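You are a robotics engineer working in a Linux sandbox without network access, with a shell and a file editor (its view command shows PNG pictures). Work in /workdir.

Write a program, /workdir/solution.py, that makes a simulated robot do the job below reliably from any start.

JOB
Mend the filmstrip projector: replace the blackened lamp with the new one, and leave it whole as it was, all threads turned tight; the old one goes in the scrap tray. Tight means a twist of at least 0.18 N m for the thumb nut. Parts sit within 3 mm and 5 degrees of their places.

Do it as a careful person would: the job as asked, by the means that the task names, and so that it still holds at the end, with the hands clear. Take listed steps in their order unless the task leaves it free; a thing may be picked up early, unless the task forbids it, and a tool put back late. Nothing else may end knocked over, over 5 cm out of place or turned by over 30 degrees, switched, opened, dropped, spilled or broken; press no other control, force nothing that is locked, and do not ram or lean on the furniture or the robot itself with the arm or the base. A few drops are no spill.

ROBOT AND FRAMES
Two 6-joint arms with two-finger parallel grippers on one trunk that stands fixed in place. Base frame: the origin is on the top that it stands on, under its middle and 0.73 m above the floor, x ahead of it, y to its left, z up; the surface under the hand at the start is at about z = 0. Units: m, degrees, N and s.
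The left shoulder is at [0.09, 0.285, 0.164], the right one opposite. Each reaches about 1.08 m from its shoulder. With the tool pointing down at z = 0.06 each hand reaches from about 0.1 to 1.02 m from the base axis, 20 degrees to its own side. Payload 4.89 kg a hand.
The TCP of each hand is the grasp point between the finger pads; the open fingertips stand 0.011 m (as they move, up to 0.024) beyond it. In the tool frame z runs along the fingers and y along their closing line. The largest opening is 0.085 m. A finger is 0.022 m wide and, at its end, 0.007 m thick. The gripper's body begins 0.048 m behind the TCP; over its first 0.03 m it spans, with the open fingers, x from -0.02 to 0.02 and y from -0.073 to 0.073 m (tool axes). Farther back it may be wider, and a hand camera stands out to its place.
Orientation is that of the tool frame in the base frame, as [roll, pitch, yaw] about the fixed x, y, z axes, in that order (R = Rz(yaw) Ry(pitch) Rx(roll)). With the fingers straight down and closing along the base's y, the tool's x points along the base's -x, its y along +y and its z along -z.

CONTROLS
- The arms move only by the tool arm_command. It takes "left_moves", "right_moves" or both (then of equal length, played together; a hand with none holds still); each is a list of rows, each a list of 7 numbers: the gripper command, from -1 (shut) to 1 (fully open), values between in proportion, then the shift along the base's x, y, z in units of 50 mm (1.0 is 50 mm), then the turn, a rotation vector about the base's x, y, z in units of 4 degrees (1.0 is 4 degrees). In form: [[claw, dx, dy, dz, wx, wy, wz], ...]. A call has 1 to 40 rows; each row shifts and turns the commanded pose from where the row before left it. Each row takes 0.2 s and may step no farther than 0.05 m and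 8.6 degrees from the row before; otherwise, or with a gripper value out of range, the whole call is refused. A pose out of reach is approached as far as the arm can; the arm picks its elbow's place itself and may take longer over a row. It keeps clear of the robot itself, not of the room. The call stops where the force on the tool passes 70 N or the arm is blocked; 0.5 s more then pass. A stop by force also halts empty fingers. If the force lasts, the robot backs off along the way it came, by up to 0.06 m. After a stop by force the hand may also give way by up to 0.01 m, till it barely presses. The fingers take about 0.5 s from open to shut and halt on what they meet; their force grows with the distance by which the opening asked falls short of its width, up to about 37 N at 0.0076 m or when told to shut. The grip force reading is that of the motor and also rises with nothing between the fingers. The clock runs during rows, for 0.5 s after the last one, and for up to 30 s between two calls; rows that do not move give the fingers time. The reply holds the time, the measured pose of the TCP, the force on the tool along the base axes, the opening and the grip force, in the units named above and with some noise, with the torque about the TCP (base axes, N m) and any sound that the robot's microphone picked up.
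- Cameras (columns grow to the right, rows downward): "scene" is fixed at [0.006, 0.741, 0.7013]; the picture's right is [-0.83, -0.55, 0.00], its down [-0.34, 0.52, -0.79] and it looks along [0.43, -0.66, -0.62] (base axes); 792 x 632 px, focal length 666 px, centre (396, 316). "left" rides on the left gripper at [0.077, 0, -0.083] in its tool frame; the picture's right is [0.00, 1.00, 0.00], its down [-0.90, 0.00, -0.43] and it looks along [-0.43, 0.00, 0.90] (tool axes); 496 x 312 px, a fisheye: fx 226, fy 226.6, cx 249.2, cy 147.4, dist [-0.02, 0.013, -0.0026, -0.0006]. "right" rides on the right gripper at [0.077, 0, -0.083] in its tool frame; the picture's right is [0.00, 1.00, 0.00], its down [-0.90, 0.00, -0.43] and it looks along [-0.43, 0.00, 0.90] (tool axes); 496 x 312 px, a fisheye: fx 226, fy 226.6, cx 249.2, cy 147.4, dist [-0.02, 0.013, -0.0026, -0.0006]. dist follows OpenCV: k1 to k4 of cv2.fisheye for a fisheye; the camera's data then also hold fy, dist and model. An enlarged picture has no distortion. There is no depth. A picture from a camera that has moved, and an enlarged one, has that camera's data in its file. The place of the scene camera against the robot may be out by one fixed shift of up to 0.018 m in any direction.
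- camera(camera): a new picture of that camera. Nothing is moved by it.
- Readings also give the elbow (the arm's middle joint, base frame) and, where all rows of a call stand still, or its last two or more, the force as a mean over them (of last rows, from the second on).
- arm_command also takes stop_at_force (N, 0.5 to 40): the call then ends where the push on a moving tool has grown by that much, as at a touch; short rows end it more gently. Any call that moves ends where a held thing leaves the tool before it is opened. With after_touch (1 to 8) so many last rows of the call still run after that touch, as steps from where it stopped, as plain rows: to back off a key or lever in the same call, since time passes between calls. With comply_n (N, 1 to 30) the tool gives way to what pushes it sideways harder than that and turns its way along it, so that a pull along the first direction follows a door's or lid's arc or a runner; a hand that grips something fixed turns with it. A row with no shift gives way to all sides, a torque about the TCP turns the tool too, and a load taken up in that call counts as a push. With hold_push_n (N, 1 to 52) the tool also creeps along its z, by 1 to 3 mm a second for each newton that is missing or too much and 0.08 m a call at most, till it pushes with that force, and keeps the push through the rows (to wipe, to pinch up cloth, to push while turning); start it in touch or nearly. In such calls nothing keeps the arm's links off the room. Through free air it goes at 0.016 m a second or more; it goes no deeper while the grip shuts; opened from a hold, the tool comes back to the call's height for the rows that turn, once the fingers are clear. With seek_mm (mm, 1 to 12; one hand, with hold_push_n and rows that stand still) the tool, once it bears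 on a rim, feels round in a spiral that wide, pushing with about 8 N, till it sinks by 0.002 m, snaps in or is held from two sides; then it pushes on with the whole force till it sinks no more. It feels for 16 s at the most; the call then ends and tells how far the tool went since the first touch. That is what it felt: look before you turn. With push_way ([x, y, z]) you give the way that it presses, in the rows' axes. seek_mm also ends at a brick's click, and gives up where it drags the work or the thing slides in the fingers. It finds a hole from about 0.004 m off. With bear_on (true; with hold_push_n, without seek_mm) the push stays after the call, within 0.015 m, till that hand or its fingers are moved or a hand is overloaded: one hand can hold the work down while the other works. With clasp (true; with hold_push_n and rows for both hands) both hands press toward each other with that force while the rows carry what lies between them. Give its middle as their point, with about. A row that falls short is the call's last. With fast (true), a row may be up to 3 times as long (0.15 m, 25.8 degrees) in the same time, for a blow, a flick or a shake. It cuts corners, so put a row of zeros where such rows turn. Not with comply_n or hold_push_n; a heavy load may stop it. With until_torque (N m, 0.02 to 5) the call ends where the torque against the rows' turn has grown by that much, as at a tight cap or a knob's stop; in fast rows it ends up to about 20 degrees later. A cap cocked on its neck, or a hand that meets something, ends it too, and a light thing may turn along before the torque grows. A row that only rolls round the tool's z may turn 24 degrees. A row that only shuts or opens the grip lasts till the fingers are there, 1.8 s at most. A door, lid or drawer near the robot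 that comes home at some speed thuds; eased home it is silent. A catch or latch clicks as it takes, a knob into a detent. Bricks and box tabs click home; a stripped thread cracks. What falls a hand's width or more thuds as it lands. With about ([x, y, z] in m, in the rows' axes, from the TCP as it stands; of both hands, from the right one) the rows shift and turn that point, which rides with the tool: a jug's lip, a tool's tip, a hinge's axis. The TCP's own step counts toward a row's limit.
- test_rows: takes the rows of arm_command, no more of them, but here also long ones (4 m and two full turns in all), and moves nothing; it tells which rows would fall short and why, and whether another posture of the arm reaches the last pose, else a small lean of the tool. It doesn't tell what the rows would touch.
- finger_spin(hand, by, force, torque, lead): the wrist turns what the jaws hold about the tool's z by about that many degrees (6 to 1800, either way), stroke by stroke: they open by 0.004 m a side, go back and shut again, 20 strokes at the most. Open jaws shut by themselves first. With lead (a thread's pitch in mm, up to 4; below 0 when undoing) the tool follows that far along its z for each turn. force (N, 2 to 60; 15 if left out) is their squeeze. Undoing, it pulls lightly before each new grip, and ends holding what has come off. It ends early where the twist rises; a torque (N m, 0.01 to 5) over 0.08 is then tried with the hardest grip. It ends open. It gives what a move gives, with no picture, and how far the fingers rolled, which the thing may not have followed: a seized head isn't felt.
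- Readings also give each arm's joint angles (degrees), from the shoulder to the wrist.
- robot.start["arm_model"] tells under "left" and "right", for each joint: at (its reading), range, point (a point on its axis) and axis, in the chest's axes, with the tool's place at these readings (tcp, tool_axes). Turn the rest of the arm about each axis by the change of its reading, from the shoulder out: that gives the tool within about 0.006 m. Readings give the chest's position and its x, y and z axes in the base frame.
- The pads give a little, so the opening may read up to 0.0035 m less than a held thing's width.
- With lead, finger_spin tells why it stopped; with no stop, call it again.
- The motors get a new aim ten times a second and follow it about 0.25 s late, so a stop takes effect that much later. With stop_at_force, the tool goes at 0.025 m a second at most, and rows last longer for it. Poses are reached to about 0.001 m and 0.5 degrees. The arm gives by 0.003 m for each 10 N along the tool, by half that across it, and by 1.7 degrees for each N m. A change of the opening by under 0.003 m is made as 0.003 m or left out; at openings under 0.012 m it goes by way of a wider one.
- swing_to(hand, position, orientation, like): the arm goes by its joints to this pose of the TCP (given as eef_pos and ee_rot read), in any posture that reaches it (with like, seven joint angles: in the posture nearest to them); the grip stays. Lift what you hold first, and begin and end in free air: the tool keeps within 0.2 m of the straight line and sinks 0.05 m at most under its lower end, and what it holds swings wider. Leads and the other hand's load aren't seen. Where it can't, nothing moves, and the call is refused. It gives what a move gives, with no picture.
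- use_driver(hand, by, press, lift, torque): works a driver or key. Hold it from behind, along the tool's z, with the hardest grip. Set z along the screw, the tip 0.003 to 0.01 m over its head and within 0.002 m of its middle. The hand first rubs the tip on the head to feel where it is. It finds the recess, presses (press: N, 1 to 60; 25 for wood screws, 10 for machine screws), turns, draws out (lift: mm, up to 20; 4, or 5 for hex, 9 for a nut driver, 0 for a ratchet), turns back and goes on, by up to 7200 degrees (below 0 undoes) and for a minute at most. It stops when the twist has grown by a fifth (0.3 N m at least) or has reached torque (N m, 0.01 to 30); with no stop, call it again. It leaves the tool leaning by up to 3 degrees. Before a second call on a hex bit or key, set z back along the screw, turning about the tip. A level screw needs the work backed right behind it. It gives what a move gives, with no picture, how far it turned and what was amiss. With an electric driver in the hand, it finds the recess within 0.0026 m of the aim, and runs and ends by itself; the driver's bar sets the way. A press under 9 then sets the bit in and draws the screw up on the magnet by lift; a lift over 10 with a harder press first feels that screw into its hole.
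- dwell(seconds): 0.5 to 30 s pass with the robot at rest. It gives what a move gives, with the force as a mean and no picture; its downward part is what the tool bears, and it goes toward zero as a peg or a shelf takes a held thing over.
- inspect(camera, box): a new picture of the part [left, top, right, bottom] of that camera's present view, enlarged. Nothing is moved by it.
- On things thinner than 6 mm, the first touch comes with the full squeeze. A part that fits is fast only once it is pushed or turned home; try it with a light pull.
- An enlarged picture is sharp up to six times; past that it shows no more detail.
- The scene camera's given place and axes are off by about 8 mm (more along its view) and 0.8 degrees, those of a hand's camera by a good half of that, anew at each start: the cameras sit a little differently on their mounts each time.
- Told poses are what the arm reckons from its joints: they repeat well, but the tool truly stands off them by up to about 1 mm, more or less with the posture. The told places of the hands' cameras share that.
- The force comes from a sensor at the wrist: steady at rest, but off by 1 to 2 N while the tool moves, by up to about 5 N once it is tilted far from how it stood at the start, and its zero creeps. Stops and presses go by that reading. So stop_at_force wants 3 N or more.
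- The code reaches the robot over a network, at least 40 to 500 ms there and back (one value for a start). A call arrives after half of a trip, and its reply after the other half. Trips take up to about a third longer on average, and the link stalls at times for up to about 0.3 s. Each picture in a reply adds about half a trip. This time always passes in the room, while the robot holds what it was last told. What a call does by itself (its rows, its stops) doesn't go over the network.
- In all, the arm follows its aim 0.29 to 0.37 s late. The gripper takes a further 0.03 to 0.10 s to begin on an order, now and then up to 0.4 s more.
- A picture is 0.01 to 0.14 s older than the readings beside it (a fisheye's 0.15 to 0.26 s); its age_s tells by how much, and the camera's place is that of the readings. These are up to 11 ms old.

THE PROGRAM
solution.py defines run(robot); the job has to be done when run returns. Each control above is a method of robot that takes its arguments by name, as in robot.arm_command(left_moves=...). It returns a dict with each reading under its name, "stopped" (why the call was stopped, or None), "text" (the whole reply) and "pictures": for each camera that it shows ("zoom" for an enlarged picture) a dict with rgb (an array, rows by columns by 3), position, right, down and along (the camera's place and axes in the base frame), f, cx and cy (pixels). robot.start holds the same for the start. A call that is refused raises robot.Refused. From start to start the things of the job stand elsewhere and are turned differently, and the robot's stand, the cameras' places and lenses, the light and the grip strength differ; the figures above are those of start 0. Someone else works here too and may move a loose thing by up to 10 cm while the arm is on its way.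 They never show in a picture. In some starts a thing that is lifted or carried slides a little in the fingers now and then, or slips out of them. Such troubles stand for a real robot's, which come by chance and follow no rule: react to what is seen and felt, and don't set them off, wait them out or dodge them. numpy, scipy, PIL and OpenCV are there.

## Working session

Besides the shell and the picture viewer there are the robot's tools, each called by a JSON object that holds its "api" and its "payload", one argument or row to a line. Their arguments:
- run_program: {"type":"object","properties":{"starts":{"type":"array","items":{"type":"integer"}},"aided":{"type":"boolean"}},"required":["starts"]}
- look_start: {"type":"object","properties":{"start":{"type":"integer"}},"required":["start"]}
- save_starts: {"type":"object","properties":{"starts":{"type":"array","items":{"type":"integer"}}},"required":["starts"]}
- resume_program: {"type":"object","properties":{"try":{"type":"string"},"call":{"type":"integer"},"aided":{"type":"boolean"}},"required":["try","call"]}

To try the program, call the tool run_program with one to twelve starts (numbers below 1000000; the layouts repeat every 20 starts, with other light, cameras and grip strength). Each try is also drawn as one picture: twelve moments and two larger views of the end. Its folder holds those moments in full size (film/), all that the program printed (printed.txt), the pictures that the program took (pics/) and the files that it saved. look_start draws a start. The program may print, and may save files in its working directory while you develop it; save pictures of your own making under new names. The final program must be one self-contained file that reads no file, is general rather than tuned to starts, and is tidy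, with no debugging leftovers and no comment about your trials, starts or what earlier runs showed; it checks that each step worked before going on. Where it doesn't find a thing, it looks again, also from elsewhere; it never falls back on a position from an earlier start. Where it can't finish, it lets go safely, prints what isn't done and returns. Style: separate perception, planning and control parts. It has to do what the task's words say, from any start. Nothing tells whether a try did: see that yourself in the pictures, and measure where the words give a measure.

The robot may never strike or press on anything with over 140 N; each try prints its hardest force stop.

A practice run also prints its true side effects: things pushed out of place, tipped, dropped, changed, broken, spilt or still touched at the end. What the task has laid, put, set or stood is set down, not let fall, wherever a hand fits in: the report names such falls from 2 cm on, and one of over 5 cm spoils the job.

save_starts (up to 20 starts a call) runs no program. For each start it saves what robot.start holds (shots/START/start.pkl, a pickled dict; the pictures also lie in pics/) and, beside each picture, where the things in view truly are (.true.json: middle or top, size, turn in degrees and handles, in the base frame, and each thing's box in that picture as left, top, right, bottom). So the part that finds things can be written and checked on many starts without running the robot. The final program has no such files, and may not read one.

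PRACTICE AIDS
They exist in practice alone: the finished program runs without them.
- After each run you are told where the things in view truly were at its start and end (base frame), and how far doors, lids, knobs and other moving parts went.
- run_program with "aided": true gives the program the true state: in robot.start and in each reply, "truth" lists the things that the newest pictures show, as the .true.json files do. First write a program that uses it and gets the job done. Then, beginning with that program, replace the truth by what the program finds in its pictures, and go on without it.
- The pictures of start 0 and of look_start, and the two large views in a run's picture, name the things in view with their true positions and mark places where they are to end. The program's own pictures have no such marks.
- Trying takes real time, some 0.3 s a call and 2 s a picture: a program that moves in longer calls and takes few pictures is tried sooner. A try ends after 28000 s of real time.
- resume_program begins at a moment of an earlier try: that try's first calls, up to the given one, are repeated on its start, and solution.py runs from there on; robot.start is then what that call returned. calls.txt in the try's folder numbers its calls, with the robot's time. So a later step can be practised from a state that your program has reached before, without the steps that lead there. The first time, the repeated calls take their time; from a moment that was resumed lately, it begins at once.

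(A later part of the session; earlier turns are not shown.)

```bash
cd /workdir && wc -l src/*.py && cat src/a_geometry.py src/b_models.py
```

```text
  193 src/a_geometry.py
  181 src/b_models.py
  426 src/c_perception.py
  227 src/d_planning.py
  110 src/e_control.py
 1137 total
"""Replace the blackened lamp of a filmstrip projector with the new one.

The left arm does the work and looks with its own camera. Lengths are in metres, angles in
degrees, and poses are 4 x 4 matrices in the base frame unless a name says otherwise.
"""
import itertools
from copy import copy
from dataclasses import dataclass
from functools import lru_cache

import cv2
import numpy as np
from numpy.linalg import inv, norm
from scipy import ndimage
from scipy.optimize import least_squares
from scipy.spatial.transform import Rotation


class Failure(Exception):
    """A step did not work."""


# ==================================================================================================
# Geometry
# ==================================================================================================

def turn(x=0.0, y=0.0, z=0.0):
    """The pose that turns by a rotation vector."""
    pose = np.eye(4)
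    pose[:3, :3] = cv2.Rodrigues(np.radians([x, y, z], dtype=float))[0]
    return pose


def shift(x=0.0, y=0.0, z=0.0):
    pose = np.eye(4)
    pose[:3, 3] = x, y, z
    return pose


def place(pose):
    return pose[:3, 3]


def carry(pose, points):
    return np.asarray(points) @ pose[:3, :3].T + place(pose)


def turned(pose, rotation):
    """The pose turned about its own origin by a rotation given in the outer frame."""
    return shift(*place(pose)) @ rotation @ shift(*-place(pose)) @ pose


def rotation_between(start, end):
    return Rotation.from_matrix(end[:3, :3] @ start[:3, :3].T).as_rotvec(degrees=True)


def swing(start, end):
    """The rotation vector that takes one unit vector to another by the shortest way."""
    axis = np.cross(start, end)
    return axis / max(norm(axis), 1e-12) * np.degrees(np.arctan2(norm(axis), np.dot(start, end)))


def unit(vectors):
    return vectors / np.maximum(norm(vectors, axis=-1, keepdims=True), 1e-12)


def heading(vector):
    return np.degrees(np.arctan2(vector[1], vector[0]))


def tilt(pose):
    return np.degrees(np.arccos(np.clip(pose[2, 2], -1, 1)))


def grid(xs, ys, z=0.0):
    x, y = np.meshgrid(xs, ys, indexing="ij")
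    return np.stack([x, y, np.full_like(x, z)], -1)


def line(start, end, step=0.001):
    """Points along a straight edge, each with the edge's direction."""
    start, end = np.asarray(start, float), np.asarray(end, float)
    count = int(np.clip(norm(end - start) / step, 2, 100))
    points = start + np.outer((np.arange(count) + 0.5) / count, end - start)
    return np.c_[points, np.tile(unit(end - start), (count, 1))]


def polygon(corners):
    return np.vstack([line(a, b) for a, b in zip(corners, np.roll(corners, -1, 0))])


def rectangle(x0, x1, y0, y1, z):
    return polygon([(x0, y0, z), (x1, y0, z), (x1, y1, z), (x0, y1, z)])


def circle(radius, z, x=0.0, y=0.0):
    angle = np.linspace(0, 2 * np.pi, int(max(24, 6000 * radius)), endpoint=False)
    c, s = np.cos(angle), np.sin(angle)
    return np.c_[x + radius * c, y + radius * s, z + 0 * c, -s, c, 0 * c]


def moved(pose, samples):
    """Points with directions (n x 6) in the outer frame."""
    return np.c_[carry(pose, samples[:, :3]), samples[:, 3:] @ pose[:3, :3].T]


def outer_distance(gaps):
    return norm(np.maximum(gaps, 0), axis=-1) + np.minimum(gaps.max(-1), 0)


class Block:
    """A box between two corners."""

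    def __init__(self, x0, x1, y0, y1, z0, z1):
        self.low, self.high = np.array([x0, y0, z0]), np.array([x1, y1, z1])
        uprights = [line((x, y, z0), (x, y, z1)) for x in (x0, x1) for y in (y0, y1)]
        self.edges = np.vstack([rectangle(x0, x1, y0, y1, z) for z in (z0, z1)] + uprights)
        self.skin = np.empty((0, 6))
        self.points = np.vstack([self.edges[::7, :3], *itertools.product((x0, x1), (y0, y1), (z0, z1))])

    def distance(self, points):
        return outer_distance(np.maximum(self.low - points, points - self.high))


class Round:
    """A body of revolution about an upright axis, from pairs of height and radius."""

    def __init__(self, *profile, x=0.0, y=0.0):
        self.heights, self.radii = np.array(profile, float).T
        self.axis = np.array([x, y])
        self.edges = np.vstack([circle(r, z, x, y) for z, r in (profile[0], profile[-1])])
        self.points = np.vstack([circle(r, z, x, y)[::6, :3] for z, r in profile])
        side = [line((r0, 0, z0), (r1, 0, z1)) for (z0, r0), (z1, r1) in zip(profile, profile[1:])]
        bends = [np.r_[r, 0, z, unit(before[-1, 3:] * (1 - share) + after[0, 3:] * share)]
                 for (z, r), before, after in zip(profile[1:], side, side[1:])
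                 for share in np.linspace(0, 1, 12)]
        side = np.vstack(side + bends)
        side[:, 3:] = np.cross([0, 1, 0], side[:, 3:])
        self.skin = np.vstack([moved(shift(x, y) @ turn(z=a), side) for a in range(0, 360, 5)])

    def distance(self, points):
        z = points[..., 2]
        out = norm(points[..., :2] - self.axis, axis=-1) - np.interp(z, self.heights, self.radii)
        along = np.maximum(self.heights[0] - z, z - self.heights[-1])
        return outer_distance(np.stack([out, along], -1))


class Shape:
    """Solids whose edges show in a picture, marks drawn on them, and bulk that only takes room."""

    def __init__(self, solids=(), marks=(), bulk=()):
        self.solids = [*solids, *bulk]
        self.edges = np.vstack([np.empty((0, 6)), *(solid.edges for solid in solids), *marks])
        self.skin = np.vstack([np.empty((0, 6)), *(solid.skin for solid in solids)])
        self.points = np.vstack([solid.points for solid in self.solids])
        self.middle = np.round((self.points.min(0) + self.points.max(0)) / 2, 3)
        self.radius = norm(self.points - self.middle, axis=1).max()

    def distance(self, points):
        return np.min([solid.distance(points) for solid in self.solids], axis=0)

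    def outline(self, eye):
        """Edges and rims as they run for an eye in the shape's frame, hidden ones included."""
        sight = unit(eye - self.skin[:, :3])
        rim = np.abs(np.sum(sight * self.skin[:, 3:], 1)) < 0.045
        rims = np.c_[self.skin[rim, :3], np.cross(sight[rim], self.skin[rim, 3:])]
        return np.vstack([self.edges, rims])


@dataclass
class Body:
    shape: Shape
    pose: np.ndarray

    @property
    def middle(self):
        return carry(self.pose, self.shape.middle)

    @property
    def points(self):
        return carry(self.pose, self.shape.points)

    def distance(self, points):
        return self.shape.distance(carry(inv(self.pose), points))

    def gap(self, other, enough=0.03):
        """The distance to another body; beyond `enough` it is only a lower bound."""
        bound = norm(self.middle - other.middle) - self.shape.radius - other.shape.radius
        if bound > enough:
            return bound
        return min(self.distance(other.points).min(), other.distance(self.points).min())


# ==================================================================================================
# Models of the hand and of the things
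# ==================================================================================================

FULL_OPENING = 0.085
PAD = 0.011
DOWN = turn(y=180)
CAMERA = Shape(bulk=[Block(0.050, 0.110, -0.028, 0.028, -0.135, -0.070),
                     Block(0.030, 0.080, -0.028, 0.028, -0.150, -0.110)])


def fingertip(opening):
    """How far the fingertips stand beyond the TCP."""
    return 0.0245 - 0.0135 * (opening / FULL_OPENING) ** 2.6


@lru_cache(maxsize=None)
def gripper(millimetres):
    """The gripper at an opening, in the tool frame."""
    tip, gap = fingertip(millimetres / 1000), millimetres / 2000
    links = [(PAD, 0.008, tip - 0.020, tip), (0.013, 0.015, tip - 0.042, tip - 0.020),
             (0.020, 0.032, -0.050, tip - 0.042)]
    fingers = [Block(-x, x, *sorted((side * gap, side * (gap + thick))), z0, z1)
               for x, thick, z0, z1 in links for side in (-1, 1)]
    return Shape(bulk=fingers + [Block(-0.020, 0.020, -0.073, 0.073, -0.085, -0.048),
                                 Block(-0.039, 0.039, -0.060, 0.060, -0.180, -0.085)])


def hand(tool, opening):
    return Body(gripper(round(opening * 1000)), tool)


# Each tint tests a pixel's redness, blueness and brightness: log ratios, relative to the table's.
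TINTS = {
    "table": lambda r, b, v: (r + b < 0.13) & (r > -0.2) & (r < 0.09) & (b > -0.13) & (b < 0.12),
    "blue": lambda r, b, v: (b > 0.13) & (b - r > 0.14),
    "red": lambda r, b, v: (r > 0.6) & (b > -0.3),
    "wood": lambda r, b, v: (r > 0.18) & (r < 0.5) & (b < -0.08) & (b > -0.42),
    "brass": lambda r, b, v: ((b < -0.24) & (r > 0.08) & (r < 0.7)) | ((v > 0.45) & (b < 0.05)) | (v > 0.7),
    "clear": lambda r, b, v: (r + b > 0.11) & (r < 0.28) & (b > -0.04) & (b - r < 0.13) & (v > -0.8),
    "black": lambda r, b, v: (r + b > 0.11) & (r < 0.45) & (b > -0.1) & (b - r < 0.16) & (v < -0.1),
}


def patch(x0, x1, y0, y1, z, columns=4, rows=4):
    return grid(np.linspace(x0, x1, columns), np.linspace(y0, y1, rows), z).reshape(-1, 3)


def rings(radius, *heights, count=8):
    angle = np.linspace(0, 2 * np.pi, count, endpoint=False)
    return np.array([(radius * np.cos(a), radius * np.sin(a), z) for z in heights for a in angle])


def border(x0, x1, y0, y1, z, count=24):
    points = rectangle(x0, x1, y0, y1, z)[:, :3]
    return points[::len(points) // count]


@dataclass
class Pinch:
    """A way to hold a part. The pads meet `height` up its axis and reach `depth` past that point."""
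    height: float
    depth: float
    width: float
    opening: float
    way: tuple = None  # the closing line in the part's frame; None for any diameter


@dataclass
class Kind:
    """A sort of thing. Its frame stands on the middle of its foot, with z up."""
    shape: Shape
    patches: list  # (tint, points) that tell it in a picture; "not " before a tint turns the test round
    period: float = 0  # the turn about z after which it looks the same; 0 if it is round
    rests: tuple = ((0, 0),)  # the turns about x and y in which it can lie, the most upright first
    pinches: tuple = ()
    support: float = 0.4  # the share of its outline that has to show as edges

    def resting(self, rest):
        """The pose in which it lies on the plane z = 0, its middle over the origin."""
        pose = turn(*rest) @ shift(*-self.shape.middle)
        return shift(z=-carry(pose, self.shape.points)[:, 2].min()) @ pose


POST = 0.042
POST_TOP = 0.150
TRAY_FLOOR = 0.004

# The projector's frame stands under the lamp, with x along the two posts and the lens toward -y.
PROJECTOR = Kind(
    Shape([Block(-0.0622, 0.0622, -0.155, 0.0445, 0, 0.028),
           Block(-0.0505, 0.0505, -0.0245, 0.0245, 0.028, 0.036),
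           *(Round((0.036, 0.005), (0.112, 0.005), x=x) for x in (-POST, POST)),
           *(Round((0.112, 0.003), (0.149, 0.003), (POST_TOP, 0.002), x=x) for x in (-POST, POST)),
           *(Round((0.028, 0.012), (0.092, 0.012), x=x, y=-0.068) for x in (-0.046, 0.046)),
           *(Round((0.092, 0.0068), (0.102, 0.0065), x=x, y=-0.068) for x in (-0.046, 0.046))],
          bulk=[Block(-0.031, 0.031, -0.072, -0.057, 0.028, 0.107),
                Block(-0.019, 0.019, -0.150, -0.030, 0.055, 0.094),
                Round((0.036, 0.018), (0.042, 0.018)), Round((0.042, 0.011), (0.052, 0.011))]),
    [("blue", np.vstack([patch(-0.056, -0.04, -0.148, -0.1, 0.028, 2), patch(0.04, 0.056, -0.148, -0.1, 0.028, 2),
                         patch(-0.056, 0.056, 0.038, 0.038, 0.028, 8, 1)])),
     ("blue", patch(-0.026, 0.026, -0.065, -0.065, 0.105, 6, 1)),
     ("not blue", patch(-0.012, 0.012, -0.145, -0.085, 0.08, 3)),
     ("not blue", patch(-0.046, 0.046, -0.074, -0.062, 0.092, 2, 3)),
     ("not blue", border(-0.072, 0.072, -0.165, 0.055, 0.028))],
    period=360, support=0.25)

HOOD = Kind(
    Shape([Block(-0.055, 0.055, -0.029, 0.029, 0, 0.104)],
          [rectangle(x - 0.0015, x + 0.0015, -0.02, 0.02, 0.104) for x in 0.008 * np.arange(-2, 3)]),
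    [("blue", border(-0.053, 0.053, -0.027, 0.027, 0.102)), ("blue", border(-0.053, 0.053, -0.027, 0.027, 0.002))],
    period=180, pinches=(Pinch(0.095, 0.010, 0.058, 0.080, (0, 1, 0)),))

BAR = Kind(
    Shape([Block(-0.05, 0.05, -0.011, 0.011, 0, 0.0025), Block(-0.0175, 0.0175, -0.007, 0.007, 0.0025, 0.017)],
          [circle(0.0042, 0.0025, x) for x in (-POST, POST)]),
    [("brass", border(-0.048, 0.048, -0.009, 0.009, 0.002)), ("not brass", border(-0.056, 0.056, -0.018, 0.018, 0.002))],
    period=180, pinches=(Pinch(0.012, 0.0055, 0.014, 0.034, (0, 1, 0)),))

CHIMNEY = Kind(
    Shape([Round((0, 0.022), (0.075, 0.022))], [circle(0.022, 0.058), circle(0.022, 0.008)]),
    [("black", np.vstack([rings(0.019, 0.061, 0.073), rings(0.008, 0.067)])), ("not black", rings(0.028, 0.075))],
    rests=((0, 0), (0, 90), (0, -90), (0, 180)), pinches=(Pinch(0.068, 0.008, 0.044, 0.062),))

NUT = Kind(
    Shape([Round((0.004, 0.0132), (0.014, 0.0132))], [circle(0.0032, 0.014)], [Round((0, 0.006), (0.004, 0.006))]),
    [("brass", rings(0.011, 0.006, 0.013)), ("not brass", rings(0.019, 0.009, count=12))],
    rests=((0, 0), (0, 90), (0, -90), (0, 180)), pinches=(Pinch(0.009, 0.006, 0.027, 0.045),))


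def lamp_kind(glass):
    return Kind(
        Shape([Round((0, 0.008), (0.018, 0.008)),
               Round((0.018, 0.008), (0.0247, 0.0123), (0.052, 0.0123), (0.0597, 0.0085), (0.062, 0.001))]),
        [(glass, np.vstack([rings(0.010, 0.028, 0.04, 0.052), rings(0.004, 0.058)])),
         ("brass", rings(0.006, 0.003, 0.009, 0.014))],
        rests=((0, 0), (0, 90), (0, -90)),
        pinches=(Pinch(0.041, 0.009, 0.0245, 0.039), Pinch(0.031, 0.008, 0.062, 0.078, (0, 0, 1))))


TRAY = Kind(
    Shape(marks=[rectangle(-0.055, 0.055, -0.045, 0.045, 0.021)],
          bulk=[Block(-0.055, 0.055, -0.045, 0.045, 0, TRAY_FLOOR),
                *(Block(x - 0.002, x + 0.002, -0.045, 0.045, 0, 0.021) for x in (-0.053, 0.053)),
                *(Block(-0.055, 0.055, y - 0.002, y + 0.002, 0, 0.021) for y in (-0.043, 0.043))]),
    [("red", border(-0.051, 0.051, -0.041, 0.041, 0.018)), ("not red", border(-0.064, 0.064, -0.054, 0.054, 0.018))],
    period=180)

HOLDER = Kind(
    Shape([Block(-0.04, 0.04, -0.04, 0.04, 0, 0.010), Round((0.010, 0.013), (0.022, 0.013))]),
    [("wood", border(-0.037, 0.037, -0.037, 0.037, 0.010)), ("not wood", border(-0.047, 0.047, -0.047, 0.047, 0.005))],
    period=90)

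LEAFLET = Kind(
    Shape([Block(0, 0.002, -0.21, 0.21, 0, 0.297)]),
    [("clear", np.array([(0, y, z) for y in np.linspace(-0.202, 0.202, 12) for z in (0.008, 0.11)])),
     ("table", patch(-0.012, -0.012, -0.2, 0.2, -0.006, 1, 12)),
     ("not clear", np.array([(0, y, z) for y in (-0.222, 0.222) for z in (0.01, 0.04, 0.07, 0.1)]))],
    period=360, rests=((0, 26.8),))

KINDS = {"projector": PROJECTOR, "leaflet": LEAFLET, "tray": TRAY, "holder": HOLDER,
         "hood": HOOD, "clamp bar": BAR, "chimney": CHIMNEY, "first nut": NUT, "second nut": NUT,
         "old lamp": lamp_kind("black"), "new lamp": lamp_kind("clear")}


@dataclass
class Seat:
    """Where a part sits on the projector, and how high over that it first meets its guide."""
    pose: np.ndarray
    entry: float


SEATS = {"old lamp": Seat(shift(z=0.042), 0.010), "new lamp": Seat(shift(z=0.042), 0.010),
         "chimney": Seat(shift(z=0.036), 0.006), "clamp bar": Seat(shift(z=0.112), 0.038),
         "hood": Seat(shift(z=0.030), 0.019),
         "first nut": Seat(shift(-POST, 0, 0.134), 0.016), "second nut": Seat(shift(POST, 0, 0.134), 0.016)}
NUTS = ("first nut", "second nut")
COVERS = ("chimney", "clamp bar", "hood")
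SUPPORTS = ("projector", "tray", "holder")
```

```bash
cd /workdir && cat src/c_perception.py
```

```text
# ==================================================================================================
# Perception
# ==================================================================================================

CONTRAST = np.array([[0.58, 0.58, 0.58], [2.1, -2.1, 0], [1.2, 1.2, -2.4]], np.float32)
MAP_CELL = 0.004
MAP = grid(np.arange(0.04, 0.70, MAP_CELL), np.arange(-0.56, 0.60, MAP_CELL))


def camera_pose(picture):
    pose = shift(*picture["position"])
    axes = np.array([picture["right"], picture["down"], picture["along"]]).T
    pose[:3, :3] = Rotation.from_matrix(axes).as_matrix()
    return pose


def project(lens, camera, points):
    local = carry(inv(camera), points)
    flat = local[..., :2] / np.maximum(local[..., 2:], 1e-4)
    if "dist" in lens:
        angle = np.arctan(norm(flat, axis=-1, keepdims=True))
        flat = unit(flat) * angle * np.polyval([*lens["dist"][::-1], 1], angle ** 2)
    return flat * (lens["f"], lens.get("fy", lens["f"])) + (lens["cx"], lens["cy"])


def nudge(values):
    """The pose for a shift in millimetres and a rotation vector."""
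    return shift(*np.asarray(values[:3]) / 1000) @ turn(*values[3:6])


def sample(image, pixels, outside=0.0):
    count = pixels.size // 2
    rows = np.resize(pixels.astype(np.float32), (count // 512 + 1, 512, 2))
    found = cv2.remap(image, rows, None, cv2.INTER_LINEAR, borderMode=cv2.BORDER_CONSTANT, borderValue=outside)
    return found.reshape(-1, *image.shape[2:])[:count].reshape(pixels.shape[:-1] + image.shape[2:])


class View:
    """A picture, the pose of its camera, and by name the bodies that were known when it was taken."""

    def __init__(self, picture, correction, table_colour, bodies):
        self.lens = picture
        self.camera = camera_pose(picture) @ correction
        self.eye = place(self.camera)
        self.bodies = bodies
        rgb = cv2.GaussianBlur(picture["rgb"].astype(np.float32), (0, 0), 1.0)
        self.size = np.array(rgb.shape[1::-1])
        contrast = rgb @ CONTRAST.T
        self.dx = cv2.Sobel(contrast, cv2.CV_32F, 1, 0) / 8
        self.dy = cv2.Sobel(contrast, cv2.CV_32F, 0, 1) / 8
        self.grain = 1.0 + 1.5 * np.median(np.sqrt((self.dx ** 2 + self.dy ** 2).sum(-1)))
        red, green, blue = np.moveaxis(np.log(rgb + 6), -1, 0)
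        self.colour = np.stack([red - green, blue - green, (red + green + blue) / 3], -1)
        if table_colour is None:
            seen = sample(self.colour, self.project(MAP[5:100, 65:250]), (np.nan,) * 3)
            table_colour = np.nanmedian(seen, axis=(0, 1))
        self.table_colour = table_colour

    def without(self, *names):
        view = copy(self)
        view.bodies = {name: body for name, body in self.bodies.items() if name not in names}
        return view

    def project(self, points):
        return project(self.lens, self.camera, points)

    def pixel_size(self, point):
        return norm(point - self.eye) / self.lens["f"]

    def mask(self, bodies, margin=2):
        """The pixels that the bodies cover."""
        mask = np.zeros(self.size[::-1], np.uint8)
        for body in bodies:
            for solid in body.shape.solids:
                points = carry(body.pose, solid.points)
                points = points[(points - self.eye) @ self.camera[:3, 2] > 0.02]
                if len(points) > 2:
                    cv2.fillConvexPoly(mask, cv2.convexHull(self.project(points).astype(np.int32)), 1)
        return cv2.dilate(mask, np.ones((2 * margin + 1,) * 2, np.uint8)) > 0

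    def tint(self, name):
        mask = TINTS[name.removeprefix("not ")](*np.moveaxis(self.colour - self.table_colour, -1, 0))
        return (mask != name.startswith("not ")).astype(np.float32)

    def shows(self, points, bodies=()):
        """Which points lie in the picture with no body before them."""
        pixels = self.project(points)
        seen = np.all((pixels > 5) & (pixels < self.size - 6), -1)
        ways = unit(self.eye - points)
        for body in (*bodies, *self.bodies.values()):
            reach = np.maximum(np.sum((body.middle - points) * ways, -1, keepdims=True), 0)
            rays = np.flatnonzero(seen & (norm(points + reach * ways - body.middle, axis=-1) < body.shape.radius))
            gone = np.full(len(rays), 0.0006)
            while len(rays):
                gap = body.distance(points[rays] + gone[:, None] * ways[rays])
                seen[rays[gap < -0.0002]] = False
                gone += np.maximum(gap, 0.0003 + 0.15 * np.minimum(gone, 0.015))
                going = seen[rays] & (gone < np.minimum(reach[rays, 0] + body.shape.radius, 0.3))
                rays, gone = rays[going], gone[going]
        return seen

    def outline(self, body, spacing=4):
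        """The body's visible edge points in its own frame, and the edges' normals in the picture."""
        local = body.shape.outline(carry(inv(body.pose), self.eye))
        world = moved(body.pose, local)
        pixels = self.project(world[:, :3])
        along = unit(self.project(world[:, :3] + 1e-4 * world[:, 3:]) - pixels)
        seen = np.flatnonzero(self.shows(world[:, :3], [body]))
        _, first = np.unique(pixels[seen] // spacing, axis=0, return_index=True)
        keep = seen[first]
        return local[keep, :3], along[keep, ::-1] * (1, -1)

    def edges_at(self, pixels, normals):
        """The contrast along the normals, and how clearly it is an edge that runs that way (0 to 1)."""
        dx, dy = sample(self.dx, pixels), sample(self.dy, pixels)
        nx, ny = normals[..., :1], normals[..., 1:]
        across, along = norm(dx * nx + dy * ny, axis=-1), norm(dy * nx - dx * ny, axis=-1)
        return across, np.maximum(across ** 2 - 3 * along ** 2, 0) / (across ** 2 + self.grain ** 2)

    def edge_offsets(self, pixels, normals, reach):
        """How far the nearest clear edge lies along each normal, and how clear it is."""
        steps = np.arange(-reach - 1, reach + 1.1, 0.5)
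        contrast, clarity = self.edges_at(pixels[:, None] + steps[:, None] * normals[:, None], normals[:, None])
        before, here, after = contrast[:, :-2], contrast[:, 1:-1], contrast[:, 2:]
        clarity = clarity[:, 1:-1] * ((here >= before) & (here > after))
        best = np.arange(len(pixels)), np.argmax(clarity * here ** 0.3 * np.exp(-(steps[1:-1] / reach) ** 2), 1)
        bend = np.minimum(before - 2 * here + after, -1e-6)[best]
        return steps[1:-1][best[1]] + np.clip(0.25 * (before - after)[best] / bend, -0.3, 0.3), clarity[best]


class Colours:
    """How well a thing of one kind would account for the colours in a view (0 to 1)."""

    def __init__(self, view, kind):
        self.view, self.kind = view, kind
        hidden = view.mask(body for name, body in view.bodies.items() if name not in SUPPORTS)
        self.maps = [cv2.GaussianBlur(np.where(hidden, np.float32(0.5), view.tint(tint)), (0, 0), 1.0)
                     for tint, _ in kind.patches]

    def score(self, pose, shifts=np.zeros((1, 3))):
        shares = [sample(image, self.view.project(carry(pose, points) + shifts[:, None]), 0.5).mean(-1)
                  for image, (_, points) in zip(self.maps, self.kind.patches)]
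        return np.prod(shares, 0) ** (1 / len(shares))

    def search(self, resting, centre, radius, count=3):
        """The best poses on the level of `centre` and within `radius` of it."""
        size = self.kind.shape.radius
        step = np.clip(size / 12, 0.0025, 0.007)
        span = np.arange(-radius, radius, step)
        spots = grid(span, span).reshape(-1, 3)
        spots = spots[norm(spots, axis=1) < radius] + centre
        anchors = carry(resting, self.kind.patches[0][1])
        slack = round(norm(anchors[:, :2], axis=1).min() / self.view.pixel_size(centre))
        wanted = cv2.dilate(np.float32(self.maps[0] > 0.7), np.ones((2 * slack + 1,) * 2))
        spots = spots[sample(wanted, self.view.project(spots + (0, 0, anchors[:, 2].mean()))) > 0.5]
        if not len(spots):
            return []
        period = self.kind.period if abs(resting[2, 2]) > 0.99 else 360
        twist = np.degrees(2 * step / size) * (period > 0)
        yaws = np.arange(0, period, twist) if period else [0]
        scores = np.array([self.score(turn(z=yaw) @ resting, spots) for yaw in yaws])
        poses = []
        while len(poses) < count and scores.max() > 0.55:
            yaw, spot = np.unravel_index(scores.argmax(), scores.shape)
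            poses.append(self.polish(shift(*spots[spot]) @ turn(z=yaws[yaw]) @ resting, step, twist))
            scores[:, norm(spots - spots[spot], axis=1) < min(size, 0.04)] = 0
        return poses

    def polish(self, pose, step, twist):
        for scale in (1, 0.5, 0.25):
            shifts = patch(-1, 1, -1, 1, 0, 5, 5) * step * scale
            pivot = shift(*carry(pose, self.kind.shape.middle))
            poses = [pivot @ turn(z=share * twist * scale) @ inv(pivot) @ pose for share in (0, -0.3, 0.3, -0.6, 0.6)]
            scores = np.array([self.score(trial, shifts) - 0.1 * norm(shifts, axis=1) for trial in poses])
            best = np.unravel_index(scores.argmax(), scores.shape)
            pose = shift(*shifts[best[1]]) @ poses[best[0]]
        return pose


def slide(view, body, radius, axes):
    """The body's pose, shifted in the x-y plane of `axes` to where its outline meets most edges."""
    points, normals = view.outline(body, spacing=7)
    if len(points) < 8:
        return body.pose
    step = 2 * view.pixel_size(body.middle)
    span = step * np.arange(-(radius // step), radius // step + 1)
    shifts = grid(span, span).reshape(-1, 3) @ axes[:3, :3].T
    _, clarity = view.edges_at(view.project(carry(body.pose, points) + shifts[:, None]), normals)
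    return shift(*shifts[np.argmax(clarity.mean(1) - 2 * norm(shifts, axis=1))]) @ body.pose


def fit_edges(views, body, spread, axes, reaches=(7, 4, 2.5, 2)):
    """The pose at which the body's outline lies on the edges in the views, and their support (0 to 1).

    `spread` tells how far it may lie from the given pose, in millimetres and degrees along `axes`.
    """
    pivot = shift(*body.middle - place(axes)) @ axes
    stiffness = np.asarray(spread, float) ** -2
    values = np.zeros(6)

    def pose_at(trial):
        return pivot @ nudge(trial) @ inv(pivot) @ body.pose

    def pixels_at(trial):
        pose = pose_at(trial)
        return [view.project(carry(pose, points)) for view, (points, _) in zip(views, outlines)]

    for index, reach in enumerate(reaches):
        if index % 2 == 0:
            outlines = [view.outline(Body(body.shape, pose_at(values))) for view in views]
            if min(len(points) for points, _ in outlines) < 15:
                return body.pose, 0.0
            normals = np.vstack([normal for _, normal in outlines])
        for _ in range(2):
            pixels = pixels_at(values)
            offsets, clarity = np.hstack([view.edge_offsets(spots, normal, reach)
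                                          for view, spots, (_, normal) in zip(views, pixels, outlines)])
            slopes = np.stack([np.sum((np.vstack(pixels_at(values + 0.01 * way)) - np.vstack(pixels)) * normals, 1)
                               for way in np.eye(6)], 1) / 0.01
            change = np.zeros(6)
            for width in np.array([1, 0.6, 0.4, 0.3, 0.3]) * reach:
                weights = 0.25 * clarity / (1 + ((offsets - slopes @ change) / width) ** 2) ** 2
                change = np.linalg.solve(slopes.T @ (weights[:, None] * slopes) + np.diag(stiffness),
                                         slopes.T @ (weights * offsets) - stiffness * values)
            values = values + change
    return pose_at(values), float(np.mean(clarity * np.exp(-((offsets - slopes @ change) / 1.5) ** 2)))


def solve_mount(views, poses):
    """The camera's error on its mount and the hood's pose, from the hood's pose as each view has it."""
    corners = patch(-0.05, 0.05, -0.028, 0.028, 0.104, 3, 3)
    level = shift(*place(poses[0])[:2], SEATS["hood"].pose[2, 3]) @ turn(z=heading(poses[0][:3, 0]))

    def hood(values):
        return level @ nudge([*values[6:9], 0, 0, values[9]])

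    def misses(values):
        pixels = [(project(view.lens, view.camera @ nudge(values), carry(hood(values), corners))
                   - view.project(carry(pose, corners))).ravel() for view, pose in zip(views, poses)]
        return np.r_[np.concatenate(pixels), values[:3] / 3, values[3:6] / 0.3, values[8] / 0.4]

    result = least_squares(misses, np.zeros(10))
    return nudge(result.x), hood(result.x), float(np.sqrt(np.mean(result.fun ** 2)))


class Table:
    """Which part of the table is bare, and what lies on it besides the things of the job."""

    def __init__(self):
        self.bare = np.zeros(MAP.shape[:2], bool)
        self.covered = np.zeros(MAP.shape[:2], bool)
        self.room = np.zeros(MAP.shape[:2])
        self.heaps = np.ones(MAP.shape[:2])

    def update(self, view):
        pixels = view.project(MAP)
        steep = unit(view.eye - MAP)[..., 2] > 0.6
        seen = steep & (sample(np.float32(view.mask(view.bodies.values(), margin=4)), pixels, 1.0) == 0)
        bare = sample(view.tint("table"), pixels) > 0.5
        self.bare[seen], self.covered[seen] = bare[seen], ~bare[seen]
        self.room = ndimage.distance_transform_edt(ndimage.binary_closing(self.bare)) * MAP_CELL
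        heaps = ndimage.binary_opening(self.covered, np.ones((5, 5)))
        self.heaps = (ndimage.distance_transform_edt(~heaps) - ndimage.distance_transform_edt(heaps)) * MAP_CELL

    def distance(self, points):
        """How far points are from the unknown things, which are taken for steep heaps."""
        cells = ((points - MAP[0, 0]) / MAP_CELL)[:, :2].T
        aside = ndimage.map_coordinates(self.heaps, cells, order=1, mode="nearest")
        return np.maximum(0.55 * points[:, 2] + 0.83 * aside, points[:, 2] - 0.09)


class Scene:
    """What is known of the things: their poses, which are on the projector and which is held."""

    def __init__(self):
        self.poses = {}
        self.mounted = set()
        self.held = None
        self.in_hand = None
        self.table = Table()

    def body(self, name):
        return Body(KINDS[name].shape, self.poses[name])

    def bodies(self, *without):
        return {name: self.body(name) for name in self.poses if name not in (self.held, *without)}

    def load(self, tool, in_hand=None):
        return Body(KINDS[self.held].shape, tool @ (self.in_hand if in_hand is None else in_hand))

    def seat(self, name):
        return self.poses["projector"] @ SEATS[name].pose

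    def record(self, name, pose):
        """Note a pose; of those that look the same, the one nearest to the last known."""
        if name in self.poses:
            before, period = self.poses[name], KINDS[name].period
            if period:
                pose = max((pose @ turn(z=angle) for angle in range(0, 360, period)),
                           key=lambda twin: twin[:3, 0] @ before[:3, 0])
            if name == "projector":
                self.poses.update({part: pose @ inv(before) @ self.poses[part] for part in self.mounted})
        self.poses[name] = pose


class Eye:
    """Finds and measures things with the hand's camera, from wherever the hand is."""

    FLAT = (10, 10, 0.3, 0.1, 0.1, 10)
    RAISED = (10, 10, 5, 0.3, 0.3, 10)
    LOOSE = (10, 10, 6, 10, 10, 10)
    PINCHED = (6, 0.5, 6, 0.3, 5, 0.7)

    def __init__(self, arm, scene):
        self.arm, self.scene = arm, scene
        self.lens = arm.robot.start["pictures"][arm.side]
        self.mount = inv(arm.pose) @ camera_pose(self.lens)
        self.correction = np.eye(4)
        self.table_colour = None

    def view(self, point=None, half=None):
        """The whole picture, or an enlarged one that shows `half` to each side of a point."""
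        if point is None:
            picture = self.arm.call("camera", camera=self.arm.side)["pictures"][self.arm.side]
        else:
            camera = self.arm.pose @ self.mount @ self.correction
            size = np.array(self.lens["rgb"].shape[1::-1])
            reach = np.clip(self.lens["f"] * np.arctan(half / norm(point - place(camera))), 30, size.min() / 2)
            middle = np.clip(project(self.lens, camera, point), reach, size - reach)
            box = [int(edge) for edge in (*(middle - reach), *(middle + reach))]
            picture = self.arm.call("inspect", camera=self.arm.side, box=box)["pictures"]["zoom"]
        tool = camera_pose(picture) @ inv(self.mount)
        bodies = {"hand": hand(tool, self.arm.opening), **self.scene.bodies()}
        if self.scene.held:
            bodies[self.scene.held] = self.scene.load(tool)
        view = View(picture, self.correction, self.table_colour, bodies)
        self.table_colour = view.table_colour
        return view

    def close_view(self, name):
        body = self.scene.load(self.arm.pose) if name == self.scene.held else self.scene.body(name)
        if name == "projector":
            return self.view(carry(body.pose, (0, -0.02, 0.1)), 0.085)
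        return self.view(body.middle, body.shape.radius + 0.018)

    def measure(self, name, views, spread=FLAT, radius=0.010):
        """Refine the pose of a thing that is about where it was. Tells whether it is there."""
        views = [view.without(name) for view in views]
        shape = KINDS[name].shape
        pose = slide(views[-1], self.scene.body(name), radius, np.eye(4))
        pose, support = fit_edges(views, Body(shape, pose), spread, np.eye(4))
        there = support > KINDS[name].support
        if there:
            self.scene.record(name, pose)
        return there

    def measure_load(self):
        """Refine the held part's pose in the hand. Tells whether it was seen there."""
        name = self.scene.held
        view = self.close_view(name).without(name)
        tool, load = view.bodies["hand"].pose, self.scene.load(view.bodies["hand"].pose)
        fits = []
        for pitch in (0, -8, 8, -16, 16):
            pivot = tool @ shift(z=0.015)
            pose = slide(view, Body(load.shape, pivot @ turn(y=pitch) @ inv(pivot) @ load.pose), 0.008, tool)
            fits.append(fit_edges([view], Body(load.shape, pose), self.PINCHED, tool))
            if fits[-1][1] > KINDS[name].support + 0.12:
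                break
        pose, support = max(fits, key=lambda fit: fit[1])
        if support > KINDS[name].support:
            self.scene.in_hand = inv(tool) @ pose
        return support > KINDS[name].support

    def sightings(self, name, view, centre, radius, count):
        """Poses that the colours speak for, the likeliest first."""
        kind = KINDS[name]
        colours = Colours(view, kind)
        poses = [pose for rest in kind.rests if rest != (0, -90)
                 for pose in colours.search(kind.resting(rest), centre, radius, count)]
        return sorted(poses, key=lambda pose: -colours.score(pose)[0])

    def rested(self, body, view):
        """The body moved toward the eye until it no longer sticks in what lies under it."""
        supports = [other for name, other in view.bodies.items() if name in SUPPORTS]
        for rise in np.arange(0, 0.016, 0.002):
            raised = Body(body.shape, shift(*rise * unit(view.eye - body.middle)) @ body.pose)
            if all(raised.gap(support) > -0.0025 for support in supports):
                return raised
        return None

    def find(self, name, wide, centre, radius, level=0.0):
        """Search a wide view for a thing, and make sure of it in an enlarged one."""
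        kind, riders = KINDS[name], self.scene.mounted if name == "projector" else ()
        spread = self.RAISED if kind.pinches else self.FLAT
        tried = []
        for pose in self.sightings(name, wide.without(name, *riders), np.r_[centre[:2], level], radius, 4):
            body = Body(kind.shape, pose)
            if kind.pinches and self.rested(body, wide) is None or any(norm(body.middle - m) < 0.02 for m in tried):
                continue
            tried.append(body.middle)
            view = self.view(body.middle, 1.3 * body.shape.radius + 0.02).without(name, *riders)
            colours, fits = Colours(view, kind), []
            for near in self.sightings(name, view, np.r_[body.middle[:2], level], 0.03, 1):
                start = self.rested(Body(kind.shape, near), view) if kind.pinches else Body(kind.shape, near)
                if start is not None:
                    fit, support = fit_edges([view], start, spread, np.eye(4))
                    fits.append((support, colours.score(fit)[0], fit))
            support, colour, fit = max(fits, key=lambda f: f[0] * f[1], default=(0, 0, None))
            if colour > 0.7 and support > 0.7 * kind.support:
                self.scene.record(name, fit)
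                return True
            if len(tried) == 4:
                break
        return False

    def missing(self, wide):
        """The loose things whose colours aren't where the wide view should show them."""
        names = []
        for name, body in self.scene.bodies(*self.scene.mounted).items():
            view = wide.without(name, *(self.scene.mounted if name == "projector" else ()))
            in_sight = view.shows(carry(body.pose, KINDS[name].patches[0][1])).mean() > 0.7
            if in_sight and Colours(view, KINDS[name]).score(body.pose)[0] < 0.45:
                names.append(name)
        return names
```

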